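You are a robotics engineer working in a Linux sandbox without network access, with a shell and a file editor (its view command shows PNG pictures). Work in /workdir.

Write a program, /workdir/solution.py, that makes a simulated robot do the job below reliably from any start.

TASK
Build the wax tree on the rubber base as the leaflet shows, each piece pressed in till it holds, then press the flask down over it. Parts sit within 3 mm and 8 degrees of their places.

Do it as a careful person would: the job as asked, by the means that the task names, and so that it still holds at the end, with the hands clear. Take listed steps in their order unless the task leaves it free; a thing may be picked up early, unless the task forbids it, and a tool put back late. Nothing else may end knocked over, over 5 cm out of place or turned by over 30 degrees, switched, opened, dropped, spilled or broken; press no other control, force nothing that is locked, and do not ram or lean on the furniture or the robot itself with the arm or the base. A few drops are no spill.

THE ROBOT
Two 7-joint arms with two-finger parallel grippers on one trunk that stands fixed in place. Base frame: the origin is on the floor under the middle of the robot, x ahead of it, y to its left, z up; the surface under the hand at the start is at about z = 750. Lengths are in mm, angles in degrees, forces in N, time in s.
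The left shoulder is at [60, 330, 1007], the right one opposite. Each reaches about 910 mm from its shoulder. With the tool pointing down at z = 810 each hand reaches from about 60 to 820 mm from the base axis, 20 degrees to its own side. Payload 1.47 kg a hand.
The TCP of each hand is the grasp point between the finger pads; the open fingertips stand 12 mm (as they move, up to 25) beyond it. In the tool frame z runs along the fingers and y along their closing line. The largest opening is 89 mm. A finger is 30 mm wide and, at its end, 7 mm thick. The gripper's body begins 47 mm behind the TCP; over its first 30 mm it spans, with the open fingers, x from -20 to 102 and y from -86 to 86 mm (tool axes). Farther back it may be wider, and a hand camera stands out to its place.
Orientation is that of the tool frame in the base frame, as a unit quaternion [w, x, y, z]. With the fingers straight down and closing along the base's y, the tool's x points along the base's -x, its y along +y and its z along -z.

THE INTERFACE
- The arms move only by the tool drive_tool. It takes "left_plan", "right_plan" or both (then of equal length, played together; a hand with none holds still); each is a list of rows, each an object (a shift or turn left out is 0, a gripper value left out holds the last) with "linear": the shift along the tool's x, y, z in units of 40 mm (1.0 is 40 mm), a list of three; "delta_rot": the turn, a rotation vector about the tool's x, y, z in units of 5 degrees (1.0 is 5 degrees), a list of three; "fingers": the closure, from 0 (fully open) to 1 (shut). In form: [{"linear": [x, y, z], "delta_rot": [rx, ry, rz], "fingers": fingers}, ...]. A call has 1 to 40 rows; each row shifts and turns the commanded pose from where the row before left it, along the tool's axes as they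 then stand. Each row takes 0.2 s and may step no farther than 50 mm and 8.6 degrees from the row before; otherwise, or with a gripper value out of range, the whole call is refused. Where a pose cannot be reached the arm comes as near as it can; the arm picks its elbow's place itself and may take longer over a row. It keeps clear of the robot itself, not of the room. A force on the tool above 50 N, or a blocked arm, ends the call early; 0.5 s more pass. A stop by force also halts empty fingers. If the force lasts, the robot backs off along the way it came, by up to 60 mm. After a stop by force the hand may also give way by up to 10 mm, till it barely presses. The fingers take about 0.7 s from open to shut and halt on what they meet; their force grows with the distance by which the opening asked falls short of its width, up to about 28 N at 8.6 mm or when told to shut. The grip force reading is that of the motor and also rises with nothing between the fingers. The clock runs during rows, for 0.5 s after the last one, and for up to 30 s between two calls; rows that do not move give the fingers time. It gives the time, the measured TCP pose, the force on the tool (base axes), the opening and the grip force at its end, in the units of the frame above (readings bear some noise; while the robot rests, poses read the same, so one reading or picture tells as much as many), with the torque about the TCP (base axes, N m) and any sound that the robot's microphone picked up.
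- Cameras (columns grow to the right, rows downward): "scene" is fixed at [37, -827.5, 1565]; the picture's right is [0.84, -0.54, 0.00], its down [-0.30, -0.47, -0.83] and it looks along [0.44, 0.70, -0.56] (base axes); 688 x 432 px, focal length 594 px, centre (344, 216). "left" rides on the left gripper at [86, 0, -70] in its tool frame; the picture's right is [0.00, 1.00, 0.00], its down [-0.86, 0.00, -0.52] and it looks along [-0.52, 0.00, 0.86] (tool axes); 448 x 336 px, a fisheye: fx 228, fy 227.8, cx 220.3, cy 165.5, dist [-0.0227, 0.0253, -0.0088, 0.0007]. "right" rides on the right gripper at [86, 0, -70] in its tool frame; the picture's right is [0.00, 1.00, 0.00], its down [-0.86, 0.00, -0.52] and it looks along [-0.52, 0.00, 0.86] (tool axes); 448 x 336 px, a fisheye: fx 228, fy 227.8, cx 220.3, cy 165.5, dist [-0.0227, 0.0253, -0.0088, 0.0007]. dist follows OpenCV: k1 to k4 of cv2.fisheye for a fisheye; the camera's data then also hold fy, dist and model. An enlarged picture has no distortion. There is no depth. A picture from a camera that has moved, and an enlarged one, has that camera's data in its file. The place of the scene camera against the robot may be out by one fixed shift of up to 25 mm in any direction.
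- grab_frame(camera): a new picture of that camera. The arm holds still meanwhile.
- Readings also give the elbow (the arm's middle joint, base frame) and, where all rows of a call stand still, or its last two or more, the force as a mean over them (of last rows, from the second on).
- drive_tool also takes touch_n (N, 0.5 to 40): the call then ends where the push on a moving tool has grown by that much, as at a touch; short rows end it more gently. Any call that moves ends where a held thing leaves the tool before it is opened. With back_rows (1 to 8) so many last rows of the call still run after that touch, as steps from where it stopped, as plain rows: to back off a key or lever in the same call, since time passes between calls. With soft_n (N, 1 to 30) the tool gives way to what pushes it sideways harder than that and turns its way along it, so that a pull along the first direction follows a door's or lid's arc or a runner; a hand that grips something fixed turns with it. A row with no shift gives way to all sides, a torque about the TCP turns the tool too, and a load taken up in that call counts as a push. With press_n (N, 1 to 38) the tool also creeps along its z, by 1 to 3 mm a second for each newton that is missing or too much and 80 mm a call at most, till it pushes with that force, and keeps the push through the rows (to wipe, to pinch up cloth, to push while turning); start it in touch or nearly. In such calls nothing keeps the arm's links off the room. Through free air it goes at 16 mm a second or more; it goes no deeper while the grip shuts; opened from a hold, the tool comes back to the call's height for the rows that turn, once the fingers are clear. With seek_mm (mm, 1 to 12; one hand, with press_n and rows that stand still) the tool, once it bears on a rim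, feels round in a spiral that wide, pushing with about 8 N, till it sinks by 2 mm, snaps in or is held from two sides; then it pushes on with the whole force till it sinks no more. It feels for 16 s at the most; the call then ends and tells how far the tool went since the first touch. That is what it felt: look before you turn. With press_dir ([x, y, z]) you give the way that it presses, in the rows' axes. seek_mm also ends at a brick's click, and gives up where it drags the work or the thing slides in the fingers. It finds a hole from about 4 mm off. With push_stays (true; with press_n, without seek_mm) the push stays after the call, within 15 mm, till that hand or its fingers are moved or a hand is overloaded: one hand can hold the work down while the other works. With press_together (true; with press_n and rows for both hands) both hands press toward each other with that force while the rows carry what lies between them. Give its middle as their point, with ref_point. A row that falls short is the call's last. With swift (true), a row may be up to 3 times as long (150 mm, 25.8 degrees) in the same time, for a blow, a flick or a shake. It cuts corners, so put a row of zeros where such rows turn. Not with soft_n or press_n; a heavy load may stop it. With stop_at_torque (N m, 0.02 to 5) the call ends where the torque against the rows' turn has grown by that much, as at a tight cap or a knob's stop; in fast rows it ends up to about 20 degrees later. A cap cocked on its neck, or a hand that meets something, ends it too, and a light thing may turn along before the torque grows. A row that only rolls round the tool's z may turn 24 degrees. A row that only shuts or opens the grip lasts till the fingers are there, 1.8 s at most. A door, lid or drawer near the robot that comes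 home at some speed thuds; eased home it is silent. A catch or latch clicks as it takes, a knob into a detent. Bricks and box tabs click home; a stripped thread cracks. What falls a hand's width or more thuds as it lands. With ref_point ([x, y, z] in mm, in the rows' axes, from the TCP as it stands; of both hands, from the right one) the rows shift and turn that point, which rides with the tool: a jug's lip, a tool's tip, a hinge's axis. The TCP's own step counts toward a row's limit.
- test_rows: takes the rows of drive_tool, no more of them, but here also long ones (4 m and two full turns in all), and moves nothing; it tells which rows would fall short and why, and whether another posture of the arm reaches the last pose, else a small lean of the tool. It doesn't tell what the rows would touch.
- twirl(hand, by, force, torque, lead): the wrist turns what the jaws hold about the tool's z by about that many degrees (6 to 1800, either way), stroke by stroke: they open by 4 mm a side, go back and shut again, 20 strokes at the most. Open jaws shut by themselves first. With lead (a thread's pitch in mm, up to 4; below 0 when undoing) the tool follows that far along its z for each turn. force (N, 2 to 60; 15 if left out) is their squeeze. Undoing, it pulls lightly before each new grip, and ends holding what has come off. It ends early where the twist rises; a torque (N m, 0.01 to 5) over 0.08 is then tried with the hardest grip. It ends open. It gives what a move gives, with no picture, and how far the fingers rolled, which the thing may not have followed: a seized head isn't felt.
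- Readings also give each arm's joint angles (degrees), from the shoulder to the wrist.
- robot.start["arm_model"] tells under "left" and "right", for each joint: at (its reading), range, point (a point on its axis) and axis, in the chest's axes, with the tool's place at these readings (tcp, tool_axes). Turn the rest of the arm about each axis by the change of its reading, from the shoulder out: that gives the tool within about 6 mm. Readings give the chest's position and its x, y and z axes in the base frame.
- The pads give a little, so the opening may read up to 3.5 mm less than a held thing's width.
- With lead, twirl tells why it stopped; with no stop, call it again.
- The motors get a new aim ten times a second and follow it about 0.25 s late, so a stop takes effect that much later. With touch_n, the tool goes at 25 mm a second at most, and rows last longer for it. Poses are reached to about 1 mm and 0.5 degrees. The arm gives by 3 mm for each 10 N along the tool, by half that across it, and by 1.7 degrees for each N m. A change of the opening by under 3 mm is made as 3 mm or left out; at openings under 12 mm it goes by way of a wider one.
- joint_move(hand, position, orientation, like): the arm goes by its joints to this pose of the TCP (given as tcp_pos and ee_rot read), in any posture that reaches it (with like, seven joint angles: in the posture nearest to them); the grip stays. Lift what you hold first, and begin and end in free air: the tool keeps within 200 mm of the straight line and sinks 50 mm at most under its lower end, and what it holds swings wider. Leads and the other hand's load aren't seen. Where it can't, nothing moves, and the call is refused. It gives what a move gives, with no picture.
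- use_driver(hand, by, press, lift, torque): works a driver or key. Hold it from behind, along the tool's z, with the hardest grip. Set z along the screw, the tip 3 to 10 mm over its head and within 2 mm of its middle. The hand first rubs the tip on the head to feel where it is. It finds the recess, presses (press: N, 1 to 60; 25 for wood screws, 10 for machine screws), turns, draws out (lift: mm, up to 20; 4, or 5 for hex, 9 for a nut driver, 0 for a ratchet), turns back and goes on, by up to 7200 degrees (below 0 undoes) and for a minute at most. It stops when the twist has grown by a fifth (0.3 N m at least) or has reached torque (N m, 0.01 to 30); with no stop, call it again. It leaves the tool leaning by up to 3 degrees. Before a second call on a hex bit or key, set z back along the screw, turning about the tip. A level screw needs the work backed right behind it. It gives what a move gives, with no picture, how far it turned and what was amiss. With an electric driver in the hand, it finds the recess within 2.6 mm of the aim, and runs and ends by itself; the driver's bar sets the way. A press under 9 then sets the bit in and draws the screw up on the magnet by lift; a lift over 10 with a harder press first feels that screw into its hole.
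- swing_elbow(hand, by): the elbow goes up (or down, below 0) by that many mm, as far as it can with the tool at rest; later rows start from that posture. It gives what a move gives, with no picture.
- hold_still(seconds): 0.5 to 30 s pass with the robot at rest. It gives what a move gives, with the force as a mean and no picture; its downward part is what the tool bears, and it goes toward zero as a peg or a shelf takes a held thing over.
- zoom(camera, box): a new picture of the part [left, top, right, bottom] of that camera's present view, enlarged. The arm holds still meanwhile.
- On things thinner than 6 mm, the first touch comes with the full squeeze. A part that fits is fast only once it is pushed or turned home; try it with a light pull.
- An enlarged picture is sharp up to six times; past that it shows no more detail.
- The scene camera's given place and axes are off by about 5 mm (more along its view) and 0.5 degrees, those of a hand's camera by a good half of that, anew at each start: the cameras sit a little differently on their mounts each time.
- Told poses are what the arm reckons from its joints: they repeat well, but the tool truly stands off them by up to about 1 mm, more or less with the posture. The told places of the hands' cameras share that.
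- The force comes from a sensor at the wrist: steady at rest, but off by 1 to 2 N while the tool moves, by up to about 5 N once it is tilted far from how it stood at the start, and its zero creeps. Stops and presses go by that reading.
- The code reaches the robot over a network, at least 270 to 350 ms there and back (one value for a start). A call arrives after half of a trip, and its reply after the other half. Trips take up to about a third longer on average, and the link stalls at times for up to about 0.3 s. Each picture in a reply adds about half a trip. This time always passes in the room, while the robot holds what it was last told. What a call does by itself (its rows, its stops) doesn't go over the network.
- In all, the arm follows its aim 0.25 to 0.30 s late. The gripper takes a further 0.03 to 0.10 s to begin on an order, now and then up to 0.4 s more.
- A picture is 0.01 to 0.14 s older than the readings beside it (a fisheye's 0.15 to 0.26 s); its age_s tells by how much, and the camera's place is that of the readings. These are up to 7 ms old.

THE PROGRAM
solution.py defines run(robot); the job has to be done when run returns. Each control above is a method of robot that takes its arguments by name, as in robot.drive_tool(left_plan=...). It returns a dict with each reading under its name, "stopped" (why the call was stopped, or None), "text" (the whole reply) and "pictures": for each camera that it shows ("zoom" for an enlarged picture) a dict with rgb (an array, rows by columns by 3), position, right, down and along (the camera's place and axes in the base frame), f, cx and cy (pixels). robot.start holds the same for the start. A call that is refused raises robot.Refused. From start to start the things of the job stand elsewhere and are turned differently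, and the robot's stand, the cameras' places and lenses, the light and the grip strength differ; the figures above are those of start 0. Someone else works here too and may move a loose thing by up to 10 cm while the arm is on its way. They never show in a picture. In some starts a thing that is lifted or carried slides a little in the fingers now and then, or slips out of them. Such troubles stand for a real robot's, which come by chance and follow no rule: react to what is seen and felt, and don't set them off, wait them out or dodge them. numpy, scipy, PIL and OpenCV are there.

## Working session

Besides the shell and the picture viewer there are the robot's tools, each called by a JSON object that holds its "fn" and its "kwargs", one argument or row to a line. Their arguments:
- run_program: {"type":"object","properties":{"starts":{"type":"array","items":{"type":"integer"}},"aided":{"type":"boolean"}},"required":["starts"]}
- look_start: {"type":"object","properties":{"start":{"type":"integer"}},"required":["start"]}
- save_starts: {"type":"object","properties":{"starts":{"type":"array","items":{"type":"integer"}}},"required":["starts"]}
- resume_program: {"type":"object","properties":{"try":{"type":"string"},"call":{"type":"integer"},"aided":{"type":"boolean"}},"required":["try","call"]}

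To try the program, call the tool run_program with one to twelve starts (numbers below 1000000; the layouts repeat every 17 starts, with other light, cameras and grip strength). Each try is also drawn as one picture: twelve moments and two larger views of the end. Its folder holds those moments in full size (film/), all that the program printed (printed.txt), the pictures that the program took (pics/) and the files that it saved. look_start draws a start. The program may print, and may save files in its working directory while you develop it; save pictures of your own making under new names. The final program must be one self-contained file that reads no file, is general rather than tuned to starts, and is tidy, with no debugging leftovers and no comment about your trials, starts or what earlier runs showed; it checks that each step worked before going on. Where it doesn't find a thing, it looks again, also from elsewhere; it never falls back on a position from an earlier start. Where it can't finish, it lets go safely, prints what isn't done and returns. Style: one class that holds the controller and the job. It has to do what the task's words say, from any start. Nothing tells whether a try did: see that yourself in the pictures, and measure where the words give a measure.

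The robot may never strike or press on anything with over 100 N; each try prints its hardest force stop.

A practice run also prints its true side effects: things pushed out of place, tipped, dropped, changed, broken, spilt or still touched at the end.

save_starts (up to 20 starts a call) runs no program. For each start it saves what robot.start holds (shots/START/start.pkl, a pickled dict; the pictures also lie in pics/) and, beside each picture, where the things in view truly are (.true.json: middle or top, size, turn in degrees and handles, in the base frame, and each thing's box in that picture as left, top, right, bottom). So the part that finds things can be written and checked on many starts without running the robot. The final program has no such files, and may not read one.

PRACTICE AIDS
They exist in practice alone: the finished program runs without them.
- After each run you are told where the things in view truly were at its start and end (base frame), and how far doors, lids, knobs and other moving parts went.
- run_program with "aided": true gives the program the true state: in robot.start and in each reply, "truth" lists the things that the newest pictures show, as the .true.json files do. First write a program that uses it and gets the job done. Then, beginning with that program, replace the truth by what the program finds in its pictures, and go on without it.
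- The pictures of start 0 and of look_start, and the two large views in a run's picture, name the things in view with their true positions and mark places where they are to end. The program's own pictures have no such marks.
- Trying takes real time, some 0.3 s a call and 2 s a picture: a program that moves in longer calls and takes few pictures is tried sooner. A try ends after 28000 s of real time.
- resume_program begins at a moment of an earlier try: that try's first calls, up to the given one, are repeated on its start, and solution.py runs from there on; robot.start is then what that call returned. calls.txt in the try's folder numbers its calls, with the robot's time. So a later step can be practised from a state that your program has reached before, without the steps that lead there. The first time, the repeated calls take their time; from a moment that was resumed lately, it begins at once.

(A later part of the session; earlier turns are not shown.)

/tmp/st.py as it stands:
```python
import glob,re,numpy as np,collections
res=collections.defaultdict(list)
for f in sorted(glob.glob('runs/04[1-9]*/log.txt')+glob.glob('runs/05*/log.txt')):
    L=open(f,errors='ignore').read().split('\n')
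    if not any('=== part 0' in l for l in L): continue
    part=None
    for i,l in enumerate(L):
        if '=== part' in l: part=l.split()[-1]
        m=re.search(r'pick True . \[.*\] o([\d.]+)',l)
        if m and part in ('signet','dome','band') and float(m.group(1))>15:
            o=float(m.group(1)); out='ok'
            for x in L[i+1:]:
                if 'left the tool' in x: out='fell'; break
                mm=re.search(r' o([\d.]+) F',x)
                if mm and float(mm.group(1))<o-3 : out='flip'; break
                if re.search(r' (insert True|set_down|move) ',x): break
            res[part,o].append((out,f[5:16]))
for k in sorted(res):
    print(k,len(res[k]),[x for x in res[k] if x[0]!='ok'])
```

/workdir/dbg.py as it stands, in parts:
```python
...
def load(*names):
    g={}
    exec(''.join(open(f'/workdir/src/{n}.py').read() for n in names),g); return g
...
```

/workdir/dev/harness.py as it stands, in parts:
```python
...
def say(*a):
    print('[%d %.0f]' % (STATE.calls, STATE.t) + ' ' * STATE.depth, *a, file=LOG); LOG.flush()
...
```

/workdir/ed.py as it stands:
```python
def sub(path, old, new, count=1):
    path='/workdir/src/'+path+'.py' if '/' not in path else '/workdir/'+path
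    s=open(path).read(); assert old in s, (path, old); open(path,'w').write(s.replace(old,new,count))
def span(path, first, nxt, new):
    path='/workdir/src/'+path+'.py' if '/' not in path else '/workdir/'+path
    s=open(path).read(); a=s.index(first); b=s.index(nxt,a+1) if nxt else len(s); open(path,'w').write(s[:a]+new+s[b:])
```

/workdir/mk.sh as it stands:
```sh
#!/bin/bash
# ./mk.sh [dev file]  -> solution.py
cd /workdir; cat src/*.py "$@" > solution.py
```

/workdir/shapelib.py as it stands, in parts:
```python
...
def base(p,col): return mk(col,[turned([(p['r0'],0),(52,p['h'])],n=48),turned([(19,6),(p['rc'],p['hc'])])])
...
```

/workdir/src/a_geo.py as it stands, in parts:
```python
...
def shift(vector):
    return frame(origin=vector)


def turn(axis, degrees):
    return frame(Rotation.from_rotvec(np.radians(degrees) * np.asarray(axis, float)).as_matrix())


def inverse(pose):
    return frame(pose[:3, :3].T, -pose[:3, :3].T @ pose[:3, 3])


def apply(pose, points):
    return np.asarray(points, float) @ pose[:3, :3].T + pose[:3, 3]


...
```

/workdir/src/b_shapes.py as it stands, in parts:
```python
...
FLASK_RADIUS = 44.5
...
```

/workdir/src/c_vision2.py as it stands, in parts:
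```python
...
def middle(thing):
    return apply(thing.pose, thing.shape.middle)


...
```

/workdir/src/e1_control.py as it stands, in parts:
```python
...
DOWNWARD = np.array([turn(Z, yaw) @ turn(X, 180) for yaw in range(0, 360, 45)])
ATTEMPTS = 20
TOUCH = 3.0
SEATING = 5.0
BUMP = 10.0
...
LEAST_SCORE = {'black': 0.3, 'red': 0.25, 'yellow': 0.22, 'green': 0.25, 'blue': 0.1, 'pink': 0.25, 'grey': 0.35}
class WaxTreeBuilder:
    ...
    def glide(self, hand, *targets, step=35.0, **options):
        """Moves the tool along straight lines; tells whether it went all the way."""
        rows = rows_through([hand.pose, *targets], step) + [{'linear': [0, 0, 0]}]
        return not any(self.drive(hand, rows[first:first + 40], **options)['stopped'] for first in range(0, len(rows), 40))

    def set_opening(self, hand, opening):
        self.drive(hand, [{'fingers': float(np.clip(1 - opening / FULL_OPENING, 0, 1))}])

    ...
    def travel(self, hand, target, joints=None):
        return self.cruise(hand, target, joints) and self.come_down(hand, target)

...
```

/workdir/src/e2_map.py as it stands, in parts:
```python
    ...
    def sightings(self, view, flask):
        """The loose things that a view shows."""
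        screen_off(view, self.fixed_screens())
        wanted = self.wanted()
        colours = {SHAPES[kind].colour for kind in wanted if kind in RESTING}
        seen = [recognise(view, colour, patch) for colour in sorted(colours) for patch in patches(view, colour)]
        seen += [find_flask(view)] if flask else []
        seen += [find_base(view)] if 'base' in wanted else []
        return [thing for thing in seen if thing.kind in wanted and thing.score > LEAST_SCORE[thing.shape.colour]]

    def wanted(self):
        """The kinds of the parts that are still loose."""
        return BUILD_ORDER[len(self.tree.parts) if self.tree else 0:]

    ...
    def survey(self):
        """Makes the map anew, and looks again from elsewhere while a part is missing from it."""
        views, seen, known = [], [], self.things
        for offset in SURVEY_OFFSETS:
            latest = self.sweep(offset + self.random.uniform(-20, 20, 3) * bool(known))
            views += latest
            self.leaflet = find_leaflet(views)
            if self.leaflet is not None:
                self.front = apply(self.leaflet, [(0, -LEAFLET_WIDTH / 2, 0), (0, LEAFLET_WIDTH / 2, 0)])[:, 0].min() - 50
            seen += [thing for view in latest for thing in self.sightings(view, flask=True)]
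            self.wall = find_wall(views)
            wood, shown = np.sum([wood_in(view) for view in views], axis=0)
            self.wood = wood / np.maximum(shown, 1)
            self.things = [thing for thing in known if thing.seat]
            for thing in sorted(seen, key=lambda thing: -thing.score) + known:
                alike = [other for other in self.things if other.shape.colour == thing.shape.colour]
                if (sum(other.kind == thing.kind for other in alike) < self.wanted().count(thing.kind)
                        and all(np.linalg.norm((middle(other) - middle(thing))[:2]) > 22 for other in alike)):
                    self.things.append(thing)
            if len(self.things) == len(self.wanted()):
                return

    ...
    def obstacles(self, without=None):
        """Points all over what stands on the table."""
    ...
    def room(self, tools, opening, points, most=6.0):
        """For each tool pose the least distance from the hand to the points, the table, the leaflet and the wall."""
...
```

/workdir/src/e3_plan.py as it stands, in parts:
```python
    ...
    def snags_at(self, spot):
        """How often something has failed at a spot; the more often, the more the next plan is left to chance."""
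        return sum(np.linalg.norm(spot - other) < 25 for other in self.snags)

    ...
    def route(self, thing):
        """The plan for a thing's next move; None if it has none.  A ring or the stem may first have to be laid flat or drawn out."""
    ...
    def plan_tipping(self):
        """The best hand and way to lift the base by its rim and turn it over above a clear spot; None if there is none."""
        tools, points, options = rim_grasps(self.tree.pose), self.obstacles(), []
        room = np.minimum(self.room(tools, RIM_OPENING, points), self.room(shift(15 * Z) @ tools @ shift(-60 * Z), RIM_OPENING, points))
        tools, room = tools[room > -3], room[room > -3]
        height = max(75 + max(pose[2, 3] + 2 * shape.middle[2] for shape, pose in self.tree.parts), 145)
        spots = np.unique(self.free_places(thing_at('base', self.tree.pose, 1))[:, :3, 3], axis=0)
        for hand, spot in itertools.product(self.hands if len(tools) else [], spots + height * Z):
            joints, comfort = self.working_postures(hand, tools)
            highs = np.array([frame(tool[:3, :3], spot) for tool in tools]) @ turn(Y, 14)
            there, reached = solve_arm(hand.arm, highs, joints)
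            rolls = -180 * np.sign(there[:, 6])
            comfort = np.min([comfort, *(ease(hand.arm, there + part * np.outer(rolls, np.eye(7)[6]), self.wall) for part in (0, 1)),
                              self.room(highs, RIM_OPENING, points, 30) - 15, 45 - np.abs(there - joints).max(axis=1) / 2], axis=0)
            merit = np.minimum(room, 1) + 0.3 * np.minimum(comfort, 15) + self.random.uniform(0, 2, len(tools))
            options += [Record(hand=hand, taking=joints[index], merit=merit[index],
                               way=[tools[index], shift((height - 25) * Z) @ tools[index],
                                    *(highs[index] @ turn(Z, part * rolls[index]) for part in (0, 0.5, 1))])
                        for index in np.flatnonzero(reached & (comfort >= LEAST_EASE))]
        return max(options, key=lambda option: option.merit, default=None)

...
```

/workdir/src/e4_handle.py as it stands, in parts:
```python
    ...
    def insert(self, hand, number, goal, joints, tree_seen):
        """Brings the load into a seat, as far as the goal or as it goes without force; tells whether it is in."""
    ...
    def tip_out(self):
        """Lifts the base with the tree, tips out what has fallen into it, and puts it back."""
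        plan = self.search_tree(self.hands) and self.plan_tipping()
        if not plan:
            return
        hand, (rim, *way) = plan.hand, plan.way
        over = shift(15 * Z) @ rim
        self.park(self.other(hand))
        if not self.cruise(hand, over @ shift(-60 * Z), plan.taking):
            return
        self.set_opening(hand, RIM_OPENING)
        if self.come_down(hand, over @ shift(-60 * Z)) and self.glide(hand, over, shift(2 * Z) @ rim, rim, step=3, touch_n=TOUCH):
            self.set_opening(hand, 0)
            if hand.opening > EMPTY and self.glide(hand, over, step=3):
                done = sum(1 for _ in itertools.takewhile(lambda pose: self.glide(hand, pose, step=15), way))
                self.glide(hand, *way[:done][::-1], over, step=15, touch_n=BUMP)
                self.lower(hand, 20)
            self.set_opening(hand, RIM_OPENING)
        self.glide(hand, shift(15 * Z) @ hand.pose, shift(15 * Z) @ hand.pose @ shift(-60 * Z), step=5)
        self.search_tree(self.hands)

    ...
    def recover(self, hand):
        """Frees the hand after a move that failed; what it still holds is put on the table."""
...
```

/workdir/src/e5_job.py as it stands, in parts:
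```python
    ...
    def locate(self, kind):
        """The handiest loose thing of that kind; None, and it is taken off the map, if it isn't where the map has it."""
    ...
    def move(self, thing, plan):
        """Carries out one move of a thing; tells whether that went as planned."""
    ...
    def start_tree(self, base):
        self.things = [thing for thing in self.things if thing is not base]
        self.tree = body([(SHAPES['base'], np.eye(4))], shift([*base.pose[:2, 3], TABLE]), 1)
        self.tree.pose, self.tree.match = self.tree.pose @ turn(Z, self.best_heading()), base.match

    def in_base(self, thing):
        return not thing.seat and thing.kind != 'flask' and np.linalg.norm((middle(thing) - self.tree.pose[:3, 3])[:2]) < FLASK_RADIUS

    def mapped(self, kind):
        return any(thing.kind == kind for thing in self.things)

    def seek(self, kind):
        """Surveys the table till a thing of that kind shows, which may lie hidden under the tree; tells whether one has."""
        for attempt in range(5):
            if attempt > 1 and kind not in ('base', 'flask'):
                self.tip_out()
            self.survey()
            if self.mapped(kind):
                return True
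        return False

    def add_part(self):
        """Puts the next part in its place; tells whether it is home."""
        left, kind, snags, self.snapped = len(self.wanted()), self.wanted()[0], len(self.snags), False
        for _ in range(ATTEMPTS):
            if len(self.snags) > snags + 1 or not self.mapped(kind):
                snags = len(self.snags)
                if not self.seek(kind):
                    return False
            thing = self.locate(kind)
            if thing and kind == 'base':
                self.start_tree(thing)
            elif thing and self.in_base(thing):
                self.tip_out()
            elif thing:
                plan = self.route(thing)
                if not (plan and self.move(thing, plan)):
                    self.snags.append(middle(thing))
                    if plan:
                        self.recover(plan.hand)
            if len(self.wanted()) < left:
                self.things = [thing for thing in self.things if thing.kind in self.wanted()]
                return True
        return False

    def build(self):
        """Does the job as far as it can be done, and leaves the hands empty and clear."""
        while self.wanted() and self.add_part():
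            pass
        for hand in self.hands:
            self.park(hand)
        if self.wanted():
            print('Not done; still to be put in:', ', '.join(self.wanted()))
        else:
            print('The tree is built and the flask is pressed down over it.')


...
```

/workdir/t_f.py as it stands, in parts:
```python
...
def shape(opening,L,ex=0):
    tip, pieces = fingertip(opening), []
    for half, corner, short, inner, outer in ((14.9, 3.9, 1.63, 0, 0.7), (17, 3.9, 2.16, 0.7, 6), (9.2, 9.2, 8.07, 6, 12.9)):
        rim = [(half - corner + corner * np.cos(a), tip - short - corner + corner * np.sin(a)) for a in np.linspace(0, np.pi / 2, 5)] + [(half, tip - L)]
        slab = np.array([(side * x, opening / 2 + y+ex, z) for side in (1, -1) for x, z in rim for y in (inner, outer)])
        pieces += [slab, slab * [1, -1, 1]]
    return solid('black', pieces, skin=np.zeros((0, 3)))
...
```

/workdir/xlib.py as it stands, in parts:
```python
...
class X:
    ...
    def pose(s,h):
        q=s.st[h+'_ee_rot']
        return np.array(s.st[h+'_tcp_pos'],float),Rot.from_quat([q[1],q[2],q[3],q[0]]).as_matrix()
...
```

View /workdir/runs/052_start2/film.png

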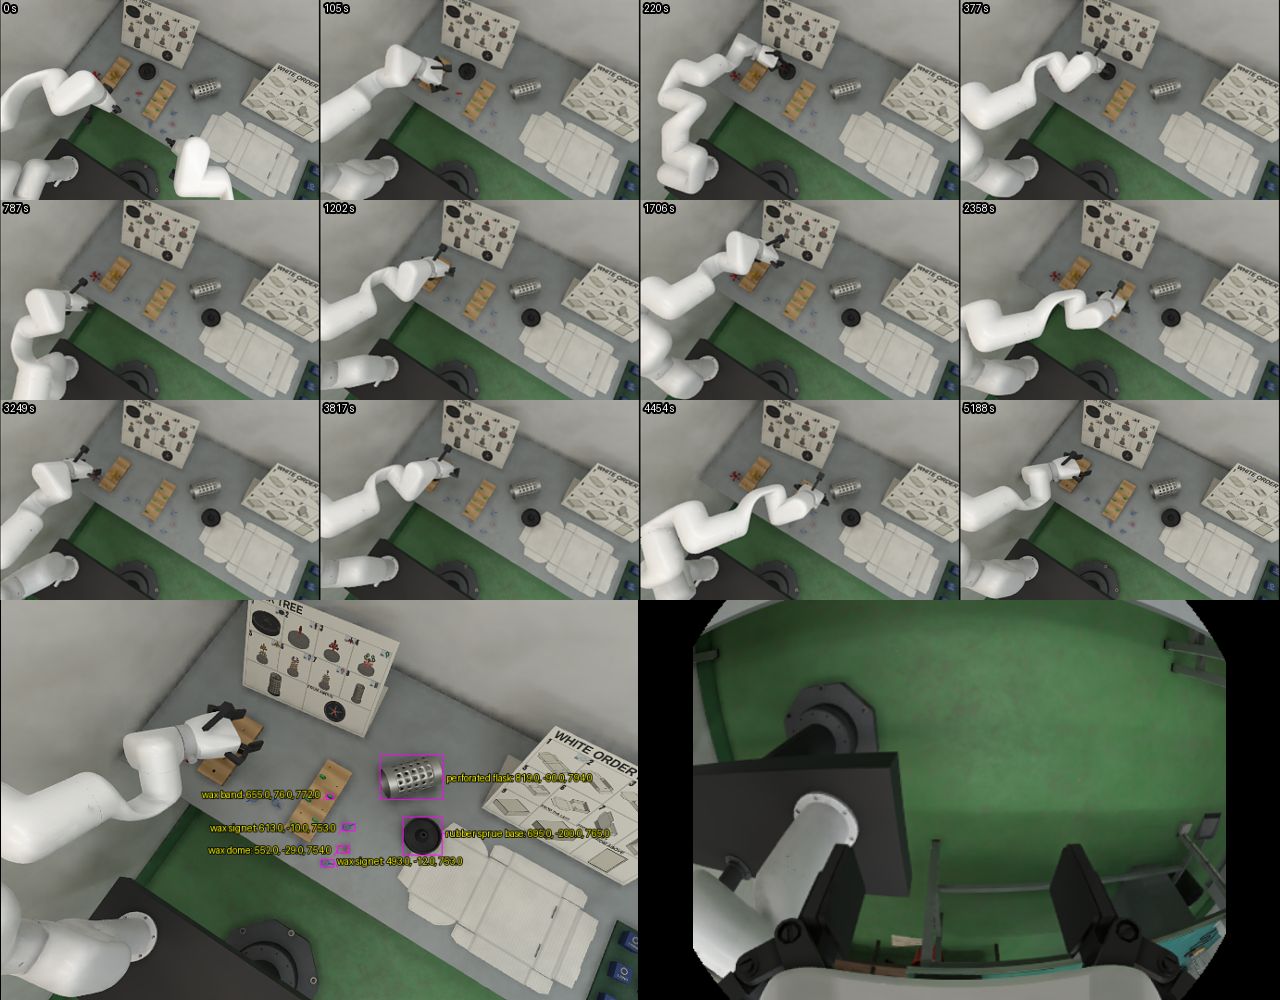

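```bash
cd /workdir; cat > /tmp/e.py <<'EOF'
from ed import *
sub('e3_plan', """            rolls = -180 * np.sign(there[:, 6])
""", """            rolls, sense = -180 * np.sign(there[:, 6]), np.sign(hand.arm.axes[6] @ hand.arm.tool[:3, 2])
""")
sub('e3_plan', "turn(Z, part * rolls[index])", "turn(Z, part * sense * rolls[index])")
sub('e5_job', """    def in_base(self, thing):
        return not thing.seat and thing.kind != 'flask' and np.linalg.norm((middle(thing) - self.tree.pose[:3, 3])[:2]) < FLASK_RADIUS

""", "")
sub('e5_job', """            elif thing and self.in_base(thing):
                self.tip_out()
""", "")
sub('e5_job', "which may lie hidden under the tree", "which may have fallen into the base")
sub('e2_map', """        return [thing for thing in seen if thing.kind in wanted and thing.score > LEAST_SCORE[thing.shape.colour]]
""", """        return [thing for thing in seen if thing.kind in wanted and thing.score > LEAST_SCORE[thing.shape.colour] and not self.in_base(thing)]

    def in_base(self, thing):
        return self.tree and thing.kind != 'flask' and np.linalg.norm((middle(thing) - self.tree.pose[:3, 3])[:2]) < FLASK_RADIUS
""")
sub('e2_map', '"""The loose things that a view shows."""', '"""The loose things that a view shows on the table."""')
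sub('e4_handle', """                done = sum(1 for _ in itertools.takewhile(lambda pose: self.glide(hand, pose, step=15), way))
                self.glide(hand, *way[:done][::-1], over, step=15, touch_n=BUMP)
""", """                passed = list(itertools.takewhile(lambda pose: self.glide(hand, pose, step=15), way))
                self.glide(hand, *passed[::-1], over, step=15, touch_n=BUMP)
""")
EOF
PYTHONPATH=.:$PYTHONPATH python3 /tmp/e.py
cat > dev/moat.py <<'EOF'

MOST_SNAGS = 30
def experiment(b):
    dropped = set(); insert = b.insert
    def dropping(hand, number, goal, joints, tree_seen):
        kind = hand.load.kind; n = len(b.tree.parts)
        if n in dropped or n not in (1, 7, 13):
            return insert(hand, number, goal, joints, tree_seen)
        dropped.add(n)
        tool = goal @ inverse(hand.load.grip)
        best = None
        for yaw in range(36, 396, 72):
            spot = apply(b.tree.pose @ turn(Z, yaw), 33 * X + {1: 45, 7: 62, 13: 100}[n] * Z)
            t = shift(spot - goal[:3, 3]) @ tool
            r = b.room(t[None], 30, b.obstacles())[0]
            if best is None or r > best[0]: best = r, t
        b.travel(hand, best[1], joints)
        b.set_opening(hand, hand.opening + 8)
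        b.glide(hand, shift(40 * Z) @ hand.pose, step=8)
        b.set_opening(hand, 0)
        say('RES dropped', kind)
        return False
    b.insert = dropping
    b.build()
EOF
./mk.sh dev/harness.py dev/moat.py; python3 -c "
import pickle,numpy as np
s=pickle.load(open('shots/0/start.pkl','rb'))
for k in ('left','right'): m=s['arm_model'][k]; print(np.dot(m['axis'][6], m['tool_axes'][2]))"
```

```text
-1.0000017
1.00000017
```

{"fn": "run_program", "kwargs": {
  "starts": [2,3,4,5,7,8],
  "aided": true
}}

```text
start 2: the program ran to its end; ended at 1611 s after 680 calls; force stops 0; side effects: none; picture: runs/053_start2/film.png
truly, at the start (base frame, mm): rubber sprue base middle [749.0, 256.0, 762.0], turned 171.0 degrees; wax stem middle [608.0, 224.0, 756.0], turned -63.0 degrees; red wax tier middle [565.0, 505.0, 778.0], turned -116.0 degrees; wax band middle [535.0, 124.0, 772.0], turned -90.0 degrees; wax band middle [575.0, 76.0, 772.0], turned -90.0 degrees; wax band middle [615.0, 124.0, 772.0], turned -90.0 degrees; wax band middle [655.0, 76.0, 772.0], turned -90.0 degrees; wax band middle [695.0, 124.0, 772.0], turned -90.0 degrees; yellow wax tier middle [621.0, 400.0, 787.0], turned 151.0 degrees; wax signet middle [613.0, -10.0, 753.0], turned -133.0 degrees; wax signet middle [538.0, 268.0, 753.0], turned 53.0 degrees; wax signet middle [486.0, 72.0, 753.0], turned 125.0 degrees; wax signet middle [493.0, -12.0, 753.0], turned -159.0 degrees; wax signet middle [563.0, 200.0, 753.0], turned 164.0 degrees; wax dome middle [552.0, -29.0, 754.0], turned 12.0 degrees; perforated flask middle [819.0, -90.0, 794.0], turned -133.0 degrees
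truly, at the end (base frame, mm): rubber sprue base middle [749.0, 256.0, 762.0], turned 171.0 degrees; wax stem middle [763.0, 286.0, 778.0], turned 86.0 degrees; red wax tier middle [565.0, 505.0, 778.0], turned -116.0 degrees; wax band middle [535.0, 124.0, 772.0], turned -90.0 degrees; wax band middle [575.0, 76.0, 772.0], turned -90.0 degrees; wax band middle [615.0, 124.0, 772.0], turned -90.0 degrees; wax band middle [655.0, 76.0, 772.0], turned -90.0 degrees; wax band middle [695.0, 124.0, 772.0], turned -90.0 degrees; yellow wax tier middle [621.0, 400.0, 787.0], turned 151.0 degrees; wax signet middle [613.0, -10.0, 753.0], turned -133.0 degrees; wax signet middle [538.0, 268.0, 753.0], turned 53.0 degrees; wax signet middle [486.0, 72.0, 753.0], turned 125.0 degrees; wax signet middle [493.0, -12.0, 753.0], turned -159.0 degrees; wax signet middle [563.0, 200.0, 753.0], turned 164.0 degrees; wax dome middle [552.0, -29.0, 754.0], turned 12.0 degrees; perforated flask middle [819.0, -90.0, 794.0], turned -133.0 degrees
Not done; still to be put in: stem, red tier, band, band, band, band, band, yellow tier, signet, signet, signet, signet, signet, dome, flask

start 3: the program ran to its end; ended at 5811 s after 2592 calls; force stops 0; side effects: none; picture: runs/053_start3/film.png
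truly, at the start (base frame, mm): rubber sprue base middle [655.0, 166.0, 762.0], turned -7.0 degrees; wax stem middle [627.0, 263.0, 756.0], turned -87.0 degrees; red wax tier middle [456.0, 454.0, 778.0], turned -132.0 degrees; wax band middle [435.0, 74.0, 772.0], turned -90.0 degrees; wax band middle [475.0, 26.0, 772.0], turned -90.0 degrees; wax band middle [515.0, 74.0, 772.0], turned -90.0 degrees; wax band middle [555.0, 26.0, 772.0], turned -90.0 degrees; wax band middle [595.0, 74.0, 772.0], turned -90.0 degrees; yellow wax tier middle [475.0, 275.0, 773.0], turned -91.0 degrees; wax signet middle [380.0, -58.0, 753.0], turned 74.0 degrees; wax signet middle [699.0, -199.0, 753.0], turned 83.0 degrees; wax signet middle [384.0, 187.0, 753.0], turned -139.0 degrees; wax signet middle [515.0, -27.0, 753.0], turned 111.0 degrees; wax signet middle [672.0, 0.0, 753.0], turned -35.0 degrees; wax dome middle [694.0, 316.0, 754.0], turned 32.0 degrees; perforated flask middle [633.0, -89.0, 794.0], turned 146.0 degrees
truly, at the end (base frame, mm): rubber sprue base middle [662.0, 168.0, 762.0], turned 7.0 degrees; wax stem middle [662.0, 168.0, 778.0], turned 97.0 degrees; red wax tier middle [665.0, 168.0, 816.0], turned -90.0 degrees; wax band middle [640.0, 184.0, 811.0], turned 164.0 degrees; wax band middle [689.0, 168.0, 811.0], turned 162.0 degrees; wax band middle [671.0, 194.0, 811.0], turned -15.0 degrees; wax band middle [640.0, 153.0, 811.0], turned 158.0 degrees; wax band middle [632.0, 149.0, 761.0], turned 47.0 degrees; yellow wax tier middle [475.0, 275.0, 773.0], turned -91.0 degrees; wax signet middle [380.0, -58.0, 753.0], turned 74.0 degrees; wax signet middle [699.0, -199.0, 753.0], turned 83.0 degrees; wax signet middle [384.0, 187.0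, 753.0], turned -139.0 degrees; wax signet middle [515.0, -27.0, 753.0], turned 111.0 degrees; wax signet middle [672.0, 0.0, 753.0], turned -35.0 degrees; wax dome middle [694.0, 316.0, 754.0], turned 32.0 degrees; perforated flask middle [633.0, -89.0, 794.0], turned 146.0 degrees
Not done; still to be put in: band, yellow tier, signet, signet, signet, signet, signet, dome, flask

start 4: the program ran to its end; ended at 1858 s after 799 calls; force stops 0; side effects: none; picture: runs/053_start4/film.png
truly, at the start (base frame, mm): rubber sprue base middle [628.0, 33.0, 762.0], turned -95.0 degrees; wax stem middle [429.0, 141.0, 756.0], turned -71.0 degrees; red wax tier middle [416.0, 213.0, 778.0], turned 101.0 degrees; wax band middle [488.0, -70.0, 772.0], turned -95.0 degrees; wax band middle [523.0, -122.0, 772.0], turned -95.0 degrees; wax band middle [568.0, -78.0, 772.0], turned -95.0 degrees; wax band middle [603.0, -129.0, 772.0], turned -95.0 degrees; wax band middle [647.0, -85.0, 772.0], turned -95.0 degrees; yellow wax tier middle [659.0, 360.0, 778.0], turned 12.0 degrees; wax signet middle [432.0, 62.0, 753.0], turned -54.0 degrees; wax signet middle [517.0, 113.0, 753.0], turned 95.0 degrees; wax signet middle [537.0, 11.0, 753.0], turned -30.0 degrees; wax signet middle [461.0, -268.0, 753.0], turned -35.0 degrees; wax signet middle [736.0, 98.0, 753.0], turned 84.0 degrees; wax dome middle [473.0, -196.0, 754.0], turned 137.0 degrees; perforated flask middle [650.0, -259.0, 794.0], turned -138.0 degrees
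truly, at the end (base frame, mm): rubber sprue base middle [628.0, 33.0, 762.0], turned -95.0 degrees; wax stem middle [655.0, 53.0, 778.0], turned -180.0 degrees; red wax tier middle [416.0, 213.0, 778.0], turned 101.0 degrees; wax band middle [488.0, -70.0, 772.0], turned -95.0 degrees; wax band middle [523.0, -122.0, 772.0], turned -95.0 degrees; wax band middle [568.0, -78.0, 772.0], turned -95.0 degrees; wax band middle [603.0, -129.0, 772.0], turned -95.0 degrees; wax band middle [647.0, -85.0, 772.0], turned -95.0 degrees; yellow wax tier middle [659.0, 360.0, 778.0], turned 12.0 degrees; wax signet middle [432.0, 62.0, 753.0], turned -54.0 degrees; wax signet middle [517.0, 113.0, 753.0], turned 95.0 degrees; wax signet middle [537.0, 11.0, 753.0], turned -30.0 degrees; wax signet middle [461.0, -268.0, 753.0], turned -35.0 degrees; wax signet middle [736.0, 98.0, 753.0], turned 84.0 degrees; wax dome middle [473.0, -196.0, 754.0], turned 137.0 degrees; perforated flask middle [650.0, -259.0, 794.0], turned -138.0 degrees
Not done; still to be put in: stem, red tier, band, band, band, band, band, yellow tier, signet, signet, signet, signet, signet, dome, flask

start 5: the program ran to its end; ended at 1865 s after 795 calls; force stops 0; side effects: none; picture: runs/053_start5/film.png
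truly, at the start (base frame, mm): rubber sprue base middle [688.0, 179.0, 762.0], turned -13.0 degrees; wax stem middle [570.0, 157.0, 756.0], turned -30.0 degrees; red wax tier middle [750.0, 386.0, 784.0], turned 158.0 degrees; wax band middle [485.0, 24.0, 772.0], turned -90.0 degrees; wax band middle [525.0, -24.0, 772.0], turned -90.0 degrees; wax band middle [565.0, 24.0, 772.0], turned -90.0 degrees; wax band middle [605.0, -24.0, 772.0], turned -90.0 degrees; wax band middle [645.0, 24.0, 772.0], turned -90.0 degrees; yellow wax tier middle [477.0, 169.0, 773.0], turned 70.0 degrees; wax signet middle [691.0, -189.0, 753.0], turned 60.0 degrees; wax signet middle [445.0, -105.0, 753.0], turned 2.0 degrees; wax signet middle [563.0, 228.0, 753.0], turned 152.0 degrees; wax signet middle [715.0, 67.0, 753.0], turned -72.0 degrees; wax signet middle [563.0, 100.0, 753.0], turned 72.0 degrees; wax dome middle [480.0, 82.0, 754.0], turned 12.0 degrees; perforated flask middle [560.0, -142.0, 794.0], turned -167.0 degrees
truly, at the end (base frame, mm): rubber sprue base middle [688.0, 179.0, 762.0], turned -13.0 degrees; wax stem middle [716.0, 199.0, 778.0], turned -94.0 degrees; red wax tier middle [750.0, 386.0, 784.0], turned 158.0 degrees; wax band middle [485.0, 24.0, 772.0], turned -90.0 degrees; wax band middle [525.0, -24.0, 772.0], turned -90.0 degrees; wax band middle [565.0, 24.0, 772.0], turned -90.0 degrees; wax band middle [605.0, -24.0, 772.0], turned -90.0 degrees; wax band middle [645.0, 24.0, 772.0], turned -90.0 degrees; yellow wax tier middle [477.0, 169.0, 773.0], turned 70.0 degrees; wax signet middle [691.0, -189.0, 753.0], turned 60.0 degrees; wax signet middle [445.0, -105.0, 753.0], turned 2.0 degrees; wax signet middle [563.0, 228.0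, 753.0], turned 152.0 degrees; wax signet middle [715.0, 67.0, 753.0], turned -72.0 degrees; wax signet middle [563.0, 100.0, 753.0], turned 72.0 degrees; wax dome middle [480.0, 82.0, 754.0], turned 12.0 degrees; perforated flask middle [560.0, -142.0, 794.0], turned -167.0 degrees
Not done; still to be put in: stem, red tier, band, band, band, band, band, yellow tier, signet, signet, signet, signet, signet, dome, flask

start 7: the program ran to its end; ended at 2325 s after 990 calls; force stops 0; side effects: none; picture: runs/053_start7/film.png
truly, at the start (base frame, mm): rubber sprue base middle [598.0, 198.0, 762.0], turned -80.0 degrees; wax stem middle [384.0, 485.0, 756.0], turned -33.0 degrees; red wax tier middle [632.0, 434.0, 792.0], turned 84.0 degrees; wax band middle [400.0, 66.0, 772.0], turned -93.0 degrees; wax band middle [438.0, 16.0, 772.0], turned -93.0 degrees; wax band middle [480.0, 62.0, 772.0], turned -93.0 degrees; wax band middle [518.0, 12.0, 772.0], turned -93.0 degrees; wax band middle [560.0, 58.0, 772.0], turned -93.0 degrees; yellow wax tier middle [413.0, 203.0, 773.0], turned -119.0 degrees; wax signet middle [633.0, -41.0, 753.0], turned 70.0 degrees; wax signet middle [510.0, -72.0, 753.0], turned 6.0 degrees; wax signet middle [552.0, -68.0, 753.0], turned -131.0 degrees; wax signet middle [332.0, 14.0, 753.0], turned 174.0 degrees; wax signet middle [518.0, 301.0, 753.0], turned -110.0 degrees; wax dome middle [588.0, -132.0, 754.0], turned 99.0 degrees; perforated flask middle [393.0, -102.0, 794.0], turned -69.0 degrees
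truly, at the end (base frame, mm): rubber sprue base middle [598.0, 198.0, 762.0], turned -80.0 degrees; wax stem middle [625.0, 217.0, 778.0], turned -62.0 degrees; red wax tier middle [632.0, 434.0, 792.0], turned 84.0 degrees; wax band middle [400.0, 66.0, 772.0], turned -93.0 degrees; wax band middle [438.0, 16.0, 772.0], turned -93.0 degrees; wax band middle [480.0, 62.0, 772.0], turned -93.0 degrees; wax band middle [518.0, 12.0, 772.0], turned -93.0 degrees; wax band middle [560.0, 58.0, 772.0], turned -93.0 degrees; yellow wax tier middle [413.0, 203.0, 773.0], turned -119.0 degrees; wax signet middle [633.0, -41.0, 753.0], turned 70.0 degrees; wax signet middle [510.0, -72.0, 753.0], turned 6.0 degrees; wax signet middle [552.0, -68.0, 753.0], turned -131.0 degrees; wax signet middle [332.0, 14.0, 753.0], turned 174.0 degrees; wax signet middle [518.0, 301.0, 753.0], turned -110.0 degrees; wax dome middle [588.0, -132.0, 754.0], turned 99.0 degrees; perforated flask middle [393.0, -102.0, 794.0], turned -69.0 degrees
Not done; still to be put in: stem, red tier, band, band, band, band, band, yellow tier, signet, signet, signet, signet, signet, dome, flask

start 8: the program ran to its end; ended at 2219 s after 938 calls; force stops 0; side effects: none; picture: runs/053_start8/film.png
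truly, at the start (base frame, mm): rubber sprue base middle [671.0, 95.0, 762.0], turned 27.0 degrees; wax stem middle [434.0, 183.0, 756.0], turned 104.0 degrees; red wax tier middle [515.0, 348.0, 785.0], turned -79.0 degrees; wax band middle [485.0, -26.0, 772.0], turned -90.0 degrees; wax band middle [525.0, -74.0, 772.0], turned -90.0 degrees; wax band middle [565.0, -26.0, 772.0], turned -90.0 degrees; wax band middle [605.0, -74.0, 772.0], turned -90.0 degrees; wax band middle [645.0, -26.0, 772.0], turned -90.0 degrees; yellow wax tier middle [620.0, 289.0, 787.0], turned 9.0 degrees; wax signet middle [782.0, -214.0, 753.0], turned -142.0 degrees; wax signet middle [465.0, 60.0, 753.0], turned -43.0 degrees; wax signet middle [769.0, -105.0, 753.0], turned -101.0 degrees; wax signet middle [567.0, 161.0, 753.0], turned 167.0 degrees; wax signet middle [647.0, -303.0, 753.0], turned 13.0 degrees; wax dome middle [479.0, 121.0, 754.0], turned 154.0 degrees; perforated flask middle [534.0, -254.0, 794.0], turned -97.0 degrees
truly, at the end (base frame, mm): rubber sprue base middle [671.0, 95.0, 762.0], turned 27.0 degrees; wax stem middle [696.0, 115.0, 778.0], turned -139.0 degrees; red wax tier middle [515.0, 348.0, 785.0], turned -79.0 degrees; wax band middle [485.0, -26.0, 772.0], turned -90.0 degrees; wax band middle [525.0, -74.0, 772.0], turned -90.0 degrees; wax band middle [565.0, -26.0, 772.0], turned -90.0 degrees; wax band middle [605.0, -74.0, 772.0], turned -90.0 degrees; wax band middle [645.0, -26.0, 772.0], turned -90.0 degrees; yellow wax tier middle [620.0, 289.0, 787.0], turned 9.0 degrees; wax signet middle [782.0, -214.0, 753.0], turned -142.0 degrees; wax signet middle [465.0, 60.0, 753.0], turned -43.0 degrees; wax signet middle [769.0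, -105.0, 753.0], turned -101.0 degrees; wax signet middle [567.0, 161.0, 753.0], turned 167.0 degrees; wax signet middle [647.0, -303.0, 753.0], turned 13.0 degrees; wax dome middle [479.0, 121.0, 754.0], turned 154.0 degrees; perforated flask middle [534.0, -254.0, 794.0], turned -97.0 degrees
Not done; still to be put in: stem, red tier, band, band, band, band, band, yellow tier, signet, signet, signet, signet, signet, dome, flask
```

```bash
cd /workdir; for s in 2 4; do echo == $s; grep -v '^\[[0-9 ]*\] *fit\|touch' runs/053_start$s/log.txt | cut -c1-150 | sed -n '10,32p'; done; echo == 3; grep -A28 "dropped" runs/053_start3/log.txt | grep -v '^\[[0-9 ]*\] *fit\|touch' | cut -c1-150 | head -60
```

```text
== 2
[66 148]  RES dropped stem
[66 148]  lift !! False l [756.7 307.  867.5] o0.0 F[-0.9  0.1  0.2] (0s)
[66 148] move !! False l [756.7 307.  867.5] o0.0 F[-0.9  0.1  0.2] (25s)
[68 151] recover None l [750.3 331.9 882.9] o16.8 F[-1.1  0.   0.1] (1s)
[68 151] === part 1 stem
[74 159] locate None  (6s)
[103 205] survey None missing 0 wall 638 front 782 (100s)
[103 205] === part 1 stem
[107 240] locate None  (15s)
[138 291] survey None missing 0 wall 638 front 782 (92s)
[138 291] === part 1 stem
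[143 326] locate None  (15s)
[174 376] survey None missing 0 wall 638 front 782 (108s)
[174 376] === part 1 stem
[179 412] locate None  (17s)
[210 464] survey None missing 0 wall 638 front 782 (104s)
[210 464] === part 1 stem
[215 501] locate None  (15s)
[244 549] survey None missing 0 wall 638 front 781 (111s)
[244 549] === part 1 stem
[248 584] locate None  (16s)
[279 635] survey None missing 0 wall 638 front 782 (108s)
[279 635] === part 1 stem
== 4
[137 314]  RES dropped stem
[137 314]  lift !! False l [633.1  54.  864.3] o0.0 F[-0.2 -0.1 -0.2] (0s)
[137 314] move !! False l [633.1  54.  864.3] o0.0 F[-0.2 -0.1 -0.2] (25s)
[139 317] recover None l [608.2  54.1 881.5] o16.9 F[-0.2 -0.2 -0.1] (1s)
[139 317] === part 1 stem
[145 324] locate None  (11s)
[179 378] survey None missing 0 wall 486 front 728 (95s)
[179 378] === part 1 stem
[184 416] locate None  (21s)
[217 470] survey None missing 0 wall 486 front 728 (76s)
[217 470] === part 1 stem
[222 505] locate None  (21s)
[253 558] survey None missing 0 wall 486 front 728 (84s)
[253 558] === part 1 stem
[258 594] locate None  (20s)
[291 649] survey None missing 0 wall 486 front 728 (102s)
[291 649] === part 1 stem
[296 685] locate None  (17s)
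[327 736] survey None missing 0 wall 486 front 728 (103s)
[327 736] === part 1 stem
[332 772] locate None  (22s)
[364 825] survey None missing 0 wall 486 front 728 (108s)
[364 825] === part 1 stem
== 3
[66 143]  RES dropped stem
[66 143]  lift !! False l [682.3 207.8 868.7] o0.0 F[0.7 0.2 0.2] (0s)
[66 143] move !! False l [682.3 207.8 868.7] o0.0 F[0.7 0.2 0.2] (23s)
[68 146] recover None l [682.9 234.3 883.1] o16.8 F[0.6 0.  0.2] (1s)
[68 146] === part 1 stem
[74 153] locate None  (7s)
[176 372] survey None missing 0 wall 634 front 686 (301s)
[176 372] === part 1 stem
[181 407] locate  stem [451.7 452.5 756.3] tilt 90 s0.27 m0.50 (16s)
[181 407] route  stem table None rough_grasps left room 6.0 6.0 ease 25 z[-0. -0. -1.] take[-17  10   0 141   0  28  46] put[ 17  21   0 124   0  34  
[187 424]  pick !! False l [452.2 455.6 819.7] o24.8 F[-0.3  0.2  1. ] (6s)
[187 424] move !! False l [452.2 455.6 819.7] o24.8 F[-0.3  0.2  1. ] (6s)
[187 424] recover None l [452.2 455.6 819.7] o24.8 F[-0.3  0.2  1. ] (0s)
[187 424] === part 1 stem
[193 432] locate None  (8s)
[289 646] survey None missing 1 wall 634 front 686 (309s)
[391 894] survey None missing 1 wall 634 front 686 (338s)
[396 930]  search_tree True  (13s)
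[396 930]  plan_tipping   (17s)
[408 972]  heard: thud  [('heard', 'thud')]
[411 994]  lower True l [610.5 188.1 786.3] o6.4 F[ 0.4  0.6 -1.1] (4s)
[419 1007]  search_tree True  (6s)
[419 1007] tip_out None  (78s)
[450 1056] survey None missing 0 wall 638 front 686 (64s)
[450 1056] === part 1 stem
[454 1086] locate  stem [480.4 237.6 756.3] tilt 90 s0.86 m1.00 (11s)
[454 1086] route  stem table None end_grasps left room 3.5 6.0 ease 24 z[-0.  0. -1.] take[ 13  13   0 137   0  29  90] put[  18   48   37   89  -34  
--
[786 1706]  RES dropped band
[786 1706]  lift !! False l [631.1 172.5 898.1] o0.0 F[-0.8  0.9 -0.6] (0s)
[786 1706] move !! False l [631.1 172.5 898.1] o0.0 F[-0.8  0.9 -0.6] (24s)
[788 1709] recover None l [631.4 172.6 928. ] o12.7 F[-0.5  0.9 -0.6] (1s)
[788 1709] === part 7 band
[794 1716] locate None  (10s)
[896 1930] survey None missing 1 wall 634 front 686 (264s)
[961 2079] survey None missing 0 wall 634 front 685 (122s)
[961 2079] === part 7 band
[966 2110] locate None  (13s)
[1034 2242] survey None missing 0 wall 638 front 685 (107s)
[1034 2242] === part 7 band
[1039 2272] locate None  (13s)
[1101 2391] survey None missing 0 wall 634 front 685 (103s)
[1101 2391] === part 7 band
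[1107 2422] locate None  (13s)
[1169 2536] survey None missing 0 wall 634 front 685 (98s)
[1169 2536] === part 7 band
[1174 2568] locate None  (13s)
[1278 2782] survey None missing 1 wall 634 front 686 (170s)
[1346 2940] survey None missing 0 wall 634 front 685 (115s)
[1346 2940] === part 7 band
[1352 2973] locate None  (14s)
[1414 3094] survey None missing 0 wall 638 front 685 (106s)
[1414 3094] === part 7 band
[1420 3127] locate None  (14s)
[1485 3254] survey None missing 0 wall 638 front 685 (109s)
[1485 3254] === part 7 band
[1490 3285] locate None  (13s)
```

```bash
cd /workdir; cat st.py; for f in runs/053_start2/state_{103,138,174}.pkl runs/053_start4/state_{179,217}.pkl runs/053_start3/state_{961,1034,1101}.pkl; do python3 - <<EOF
import pickle,sys
sys.path.insert(0,'.')
import types, numpy as np
s=pickle.load(open('$f','rb'))
print('$f', [(t.kind, np.round((t.pose@np.r_[t.shape.middle,1])[:3]).tolist(), round(float(t.score),2), round(float(t.pose[2,2]),1)) for t in s['things'] if t.kind in ('stem',) or (t.kind=='band' and 'start3' in '$f')], np.round(s['tree'].pose[:3,3]))
EOF
done
python3 - <<'EOF'
import glob,re,collections
c=collections.Counter(); cons=collections.Counter()
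for f in sorted(glob.glob('runs/04[1-9]_*/log.txt')+glob.glob('runs/05[01]_*/log.txt')):
    part=None; n=0; k=0; mk=0
    for l in open(f):
        m=re.search(r'=== part (\d+)',l)
        if m and m.group(1)!=part:
            c[n]+=1; cons[mk]+=1
            if n>=3: print(f,part,n,mk)
            part=m.group(1); n=0;k=0;mk=0
        if 'locate None' in l or 'locate !! False' in l: n+=1;k+=1;mk=max(mk,k)
        elif '] locate' in l: k=0
    c[n]+=1; cons[mk]+=1
    if n>=3: print(f,part,n,mk,'end')
print(c,cons)
EOF
```

```text
import pickle,sys,glob,re,numpy as np
from dbg import *
G=loadall(); globals().update(G)
run=sys.argv[1]
for n in sys.argv[2:]:
    s=pickle.load(open(f'runs/{run}/state_{n}.pkl','rb'))
    print(n,'wall',s['wall'],'front %.0f'%s['front'],'tree',None if s['tree'] is None else (s['tree'].pose[:2,3].round(1),round(heading(s['tree'].pose[:3,0]),1)),'; '.join('%s %s t%.0f s%.2f'%(t.kind,np.int32(middle(t)),angle_between(t.pose[:3,2],Z),t.score) for t in s['things']))
runs/053_start2/state_103.pkl [('stem', [772.0, 297.0, 756.0], 0.61, -0.0)] [749. 255. 750.]
runs/053_start2/state_138.pkl [('stem', [774.0, 299.0, 756.0], 0.72, 0.0)] [749. 255. 750.]
runs/053_start2/state_174.pkl [('stem', [771.0, 299.0, 756.0], 0.62, -0.0)] [749. 255. 750.]
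runs/053_start4/state_179.pkl [('stem', [660.0, 71.0, 756.0], 0.68, -0.0)] [628.  34. 750.]
runs/053_start4/state_217.pkl [('stem', [660.0, 73.0, 756.0], 0.72, -0.0)] [628.  34. 750.]
runs/053_start3/state_961.pkl [('band', [340.0, 186.0, 772.0], 0.67, 1.0)] [661. 172. 750.]
runs/053_start3/state_1034.pkl [('band', [339.0, 183.0, 772.0], 0.58, 1.0)] [661. 172. 750.]
runs/053_start3/state_1101.pkl [('band', [344.0, 191.0, 772.0], 0.65, 1.0)] [661. 172. 750.]
Counter({0: 575, 1: 4}) Counter({0: 575, 1: 4})
```

```bash
cd /workdir; cat > /tmp/e.py <<'EOF'
from ed import *
span('e5_job', "    def mapped(self, kind):", "    def build(self):", '''    def mapped(self, kind):
        return any(thing.kind == kind for thing in self.things)

    def add_part(self):
        """Puts the next part in its place; tells whether it is home.  One that is missed again and again may have fallen into the base."""
        left, kind, snags, misses, self.snapped = len(self.wanted()), self.wanted()[0], len(self.snags), 0, False
        for _ in range(ATTEMPTS):
            if len(self.snags) > snags + 1 or not self.mapped(kind):
                snags = len(self.snags)
                self.survey()
            thing = self.mapped(kind) and self.locate(kind)
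            misses += not thing
            if thing and kind == 'base':
                self.start_tree(thing)
            elif thing:
                plan = self.route(thing)
                if not (plan and self.move(thing, plan)):
                    self.snags.append(middle(thing))
                    if plan:
                        self.recover(plan.hand)
            elif misses > MISSES:
                break
            elif misses % 3 == 0 and kind not in ('base', 'flask'):
                self.tip_out()
            if len(self.wanted()) < left:
                self.things = [thing for thing in self.things if thing.kind in self.wanted()]
                return True
        return False

''')
sub('e1_control', "ATTEMPTS = 20\n", "# How often a part is tried, and how often it may not be found, before the job is given up.\nATTEMPTS = 24\nMISSES = 11\n")
sub('e2_map', "key=lambda thing: -thing.score) + known", "key=lambda thing: 0.2 * self.snags_at(middle(thing)) - thing.score) + known")
EOF
PYTHONPATH=.:$PYTHONPATH python3 /tmp/e.py; sed -n '/def mapped/,/def build/p' src/e5_job.py; ./mk.sh dev/harness.py dev/moat.py
```

```text
    def mapped(self, kind):
        return any(thing.kind == kind for thing in self.things)

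    def add_part(self):
        """Puts the next part in its place; tells whether it is home.  One that is missed again and again may have fallen into the base."""
        left, kind, snags, misses, self.snapped = len(self.wanted()), self.wanted()[0], len(self.snags), 0, False
        for _ in range(ATTEMPTS):
            if len(self.snags) > snags + 1 or not self.mapped(kind):
                snags = len(self.snags)
                self.survey()
            thing = self.mapped(kind) and self.locate(kind)
            misses += not thing
            if thing and kind == 'base':
                self.start_tree(thing)
            elif thing:
                plan = self.route(thing)
                if not (plan and self.move(thing, plan)):
                    self.snags.append(middle(thing))
                    if plan:
                        self.recover(plan.hand)
            elif misses > MISSES:
                break
            elif misses % 3 == 0 and kind not in ('base', 'flask'):
                self.tip_out()
            if len(self.wanted()) < left:
                self.things = [thing for thing in self.things if thing.kind in self.wanted()]
                return True
        return False

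    def build(self):
```

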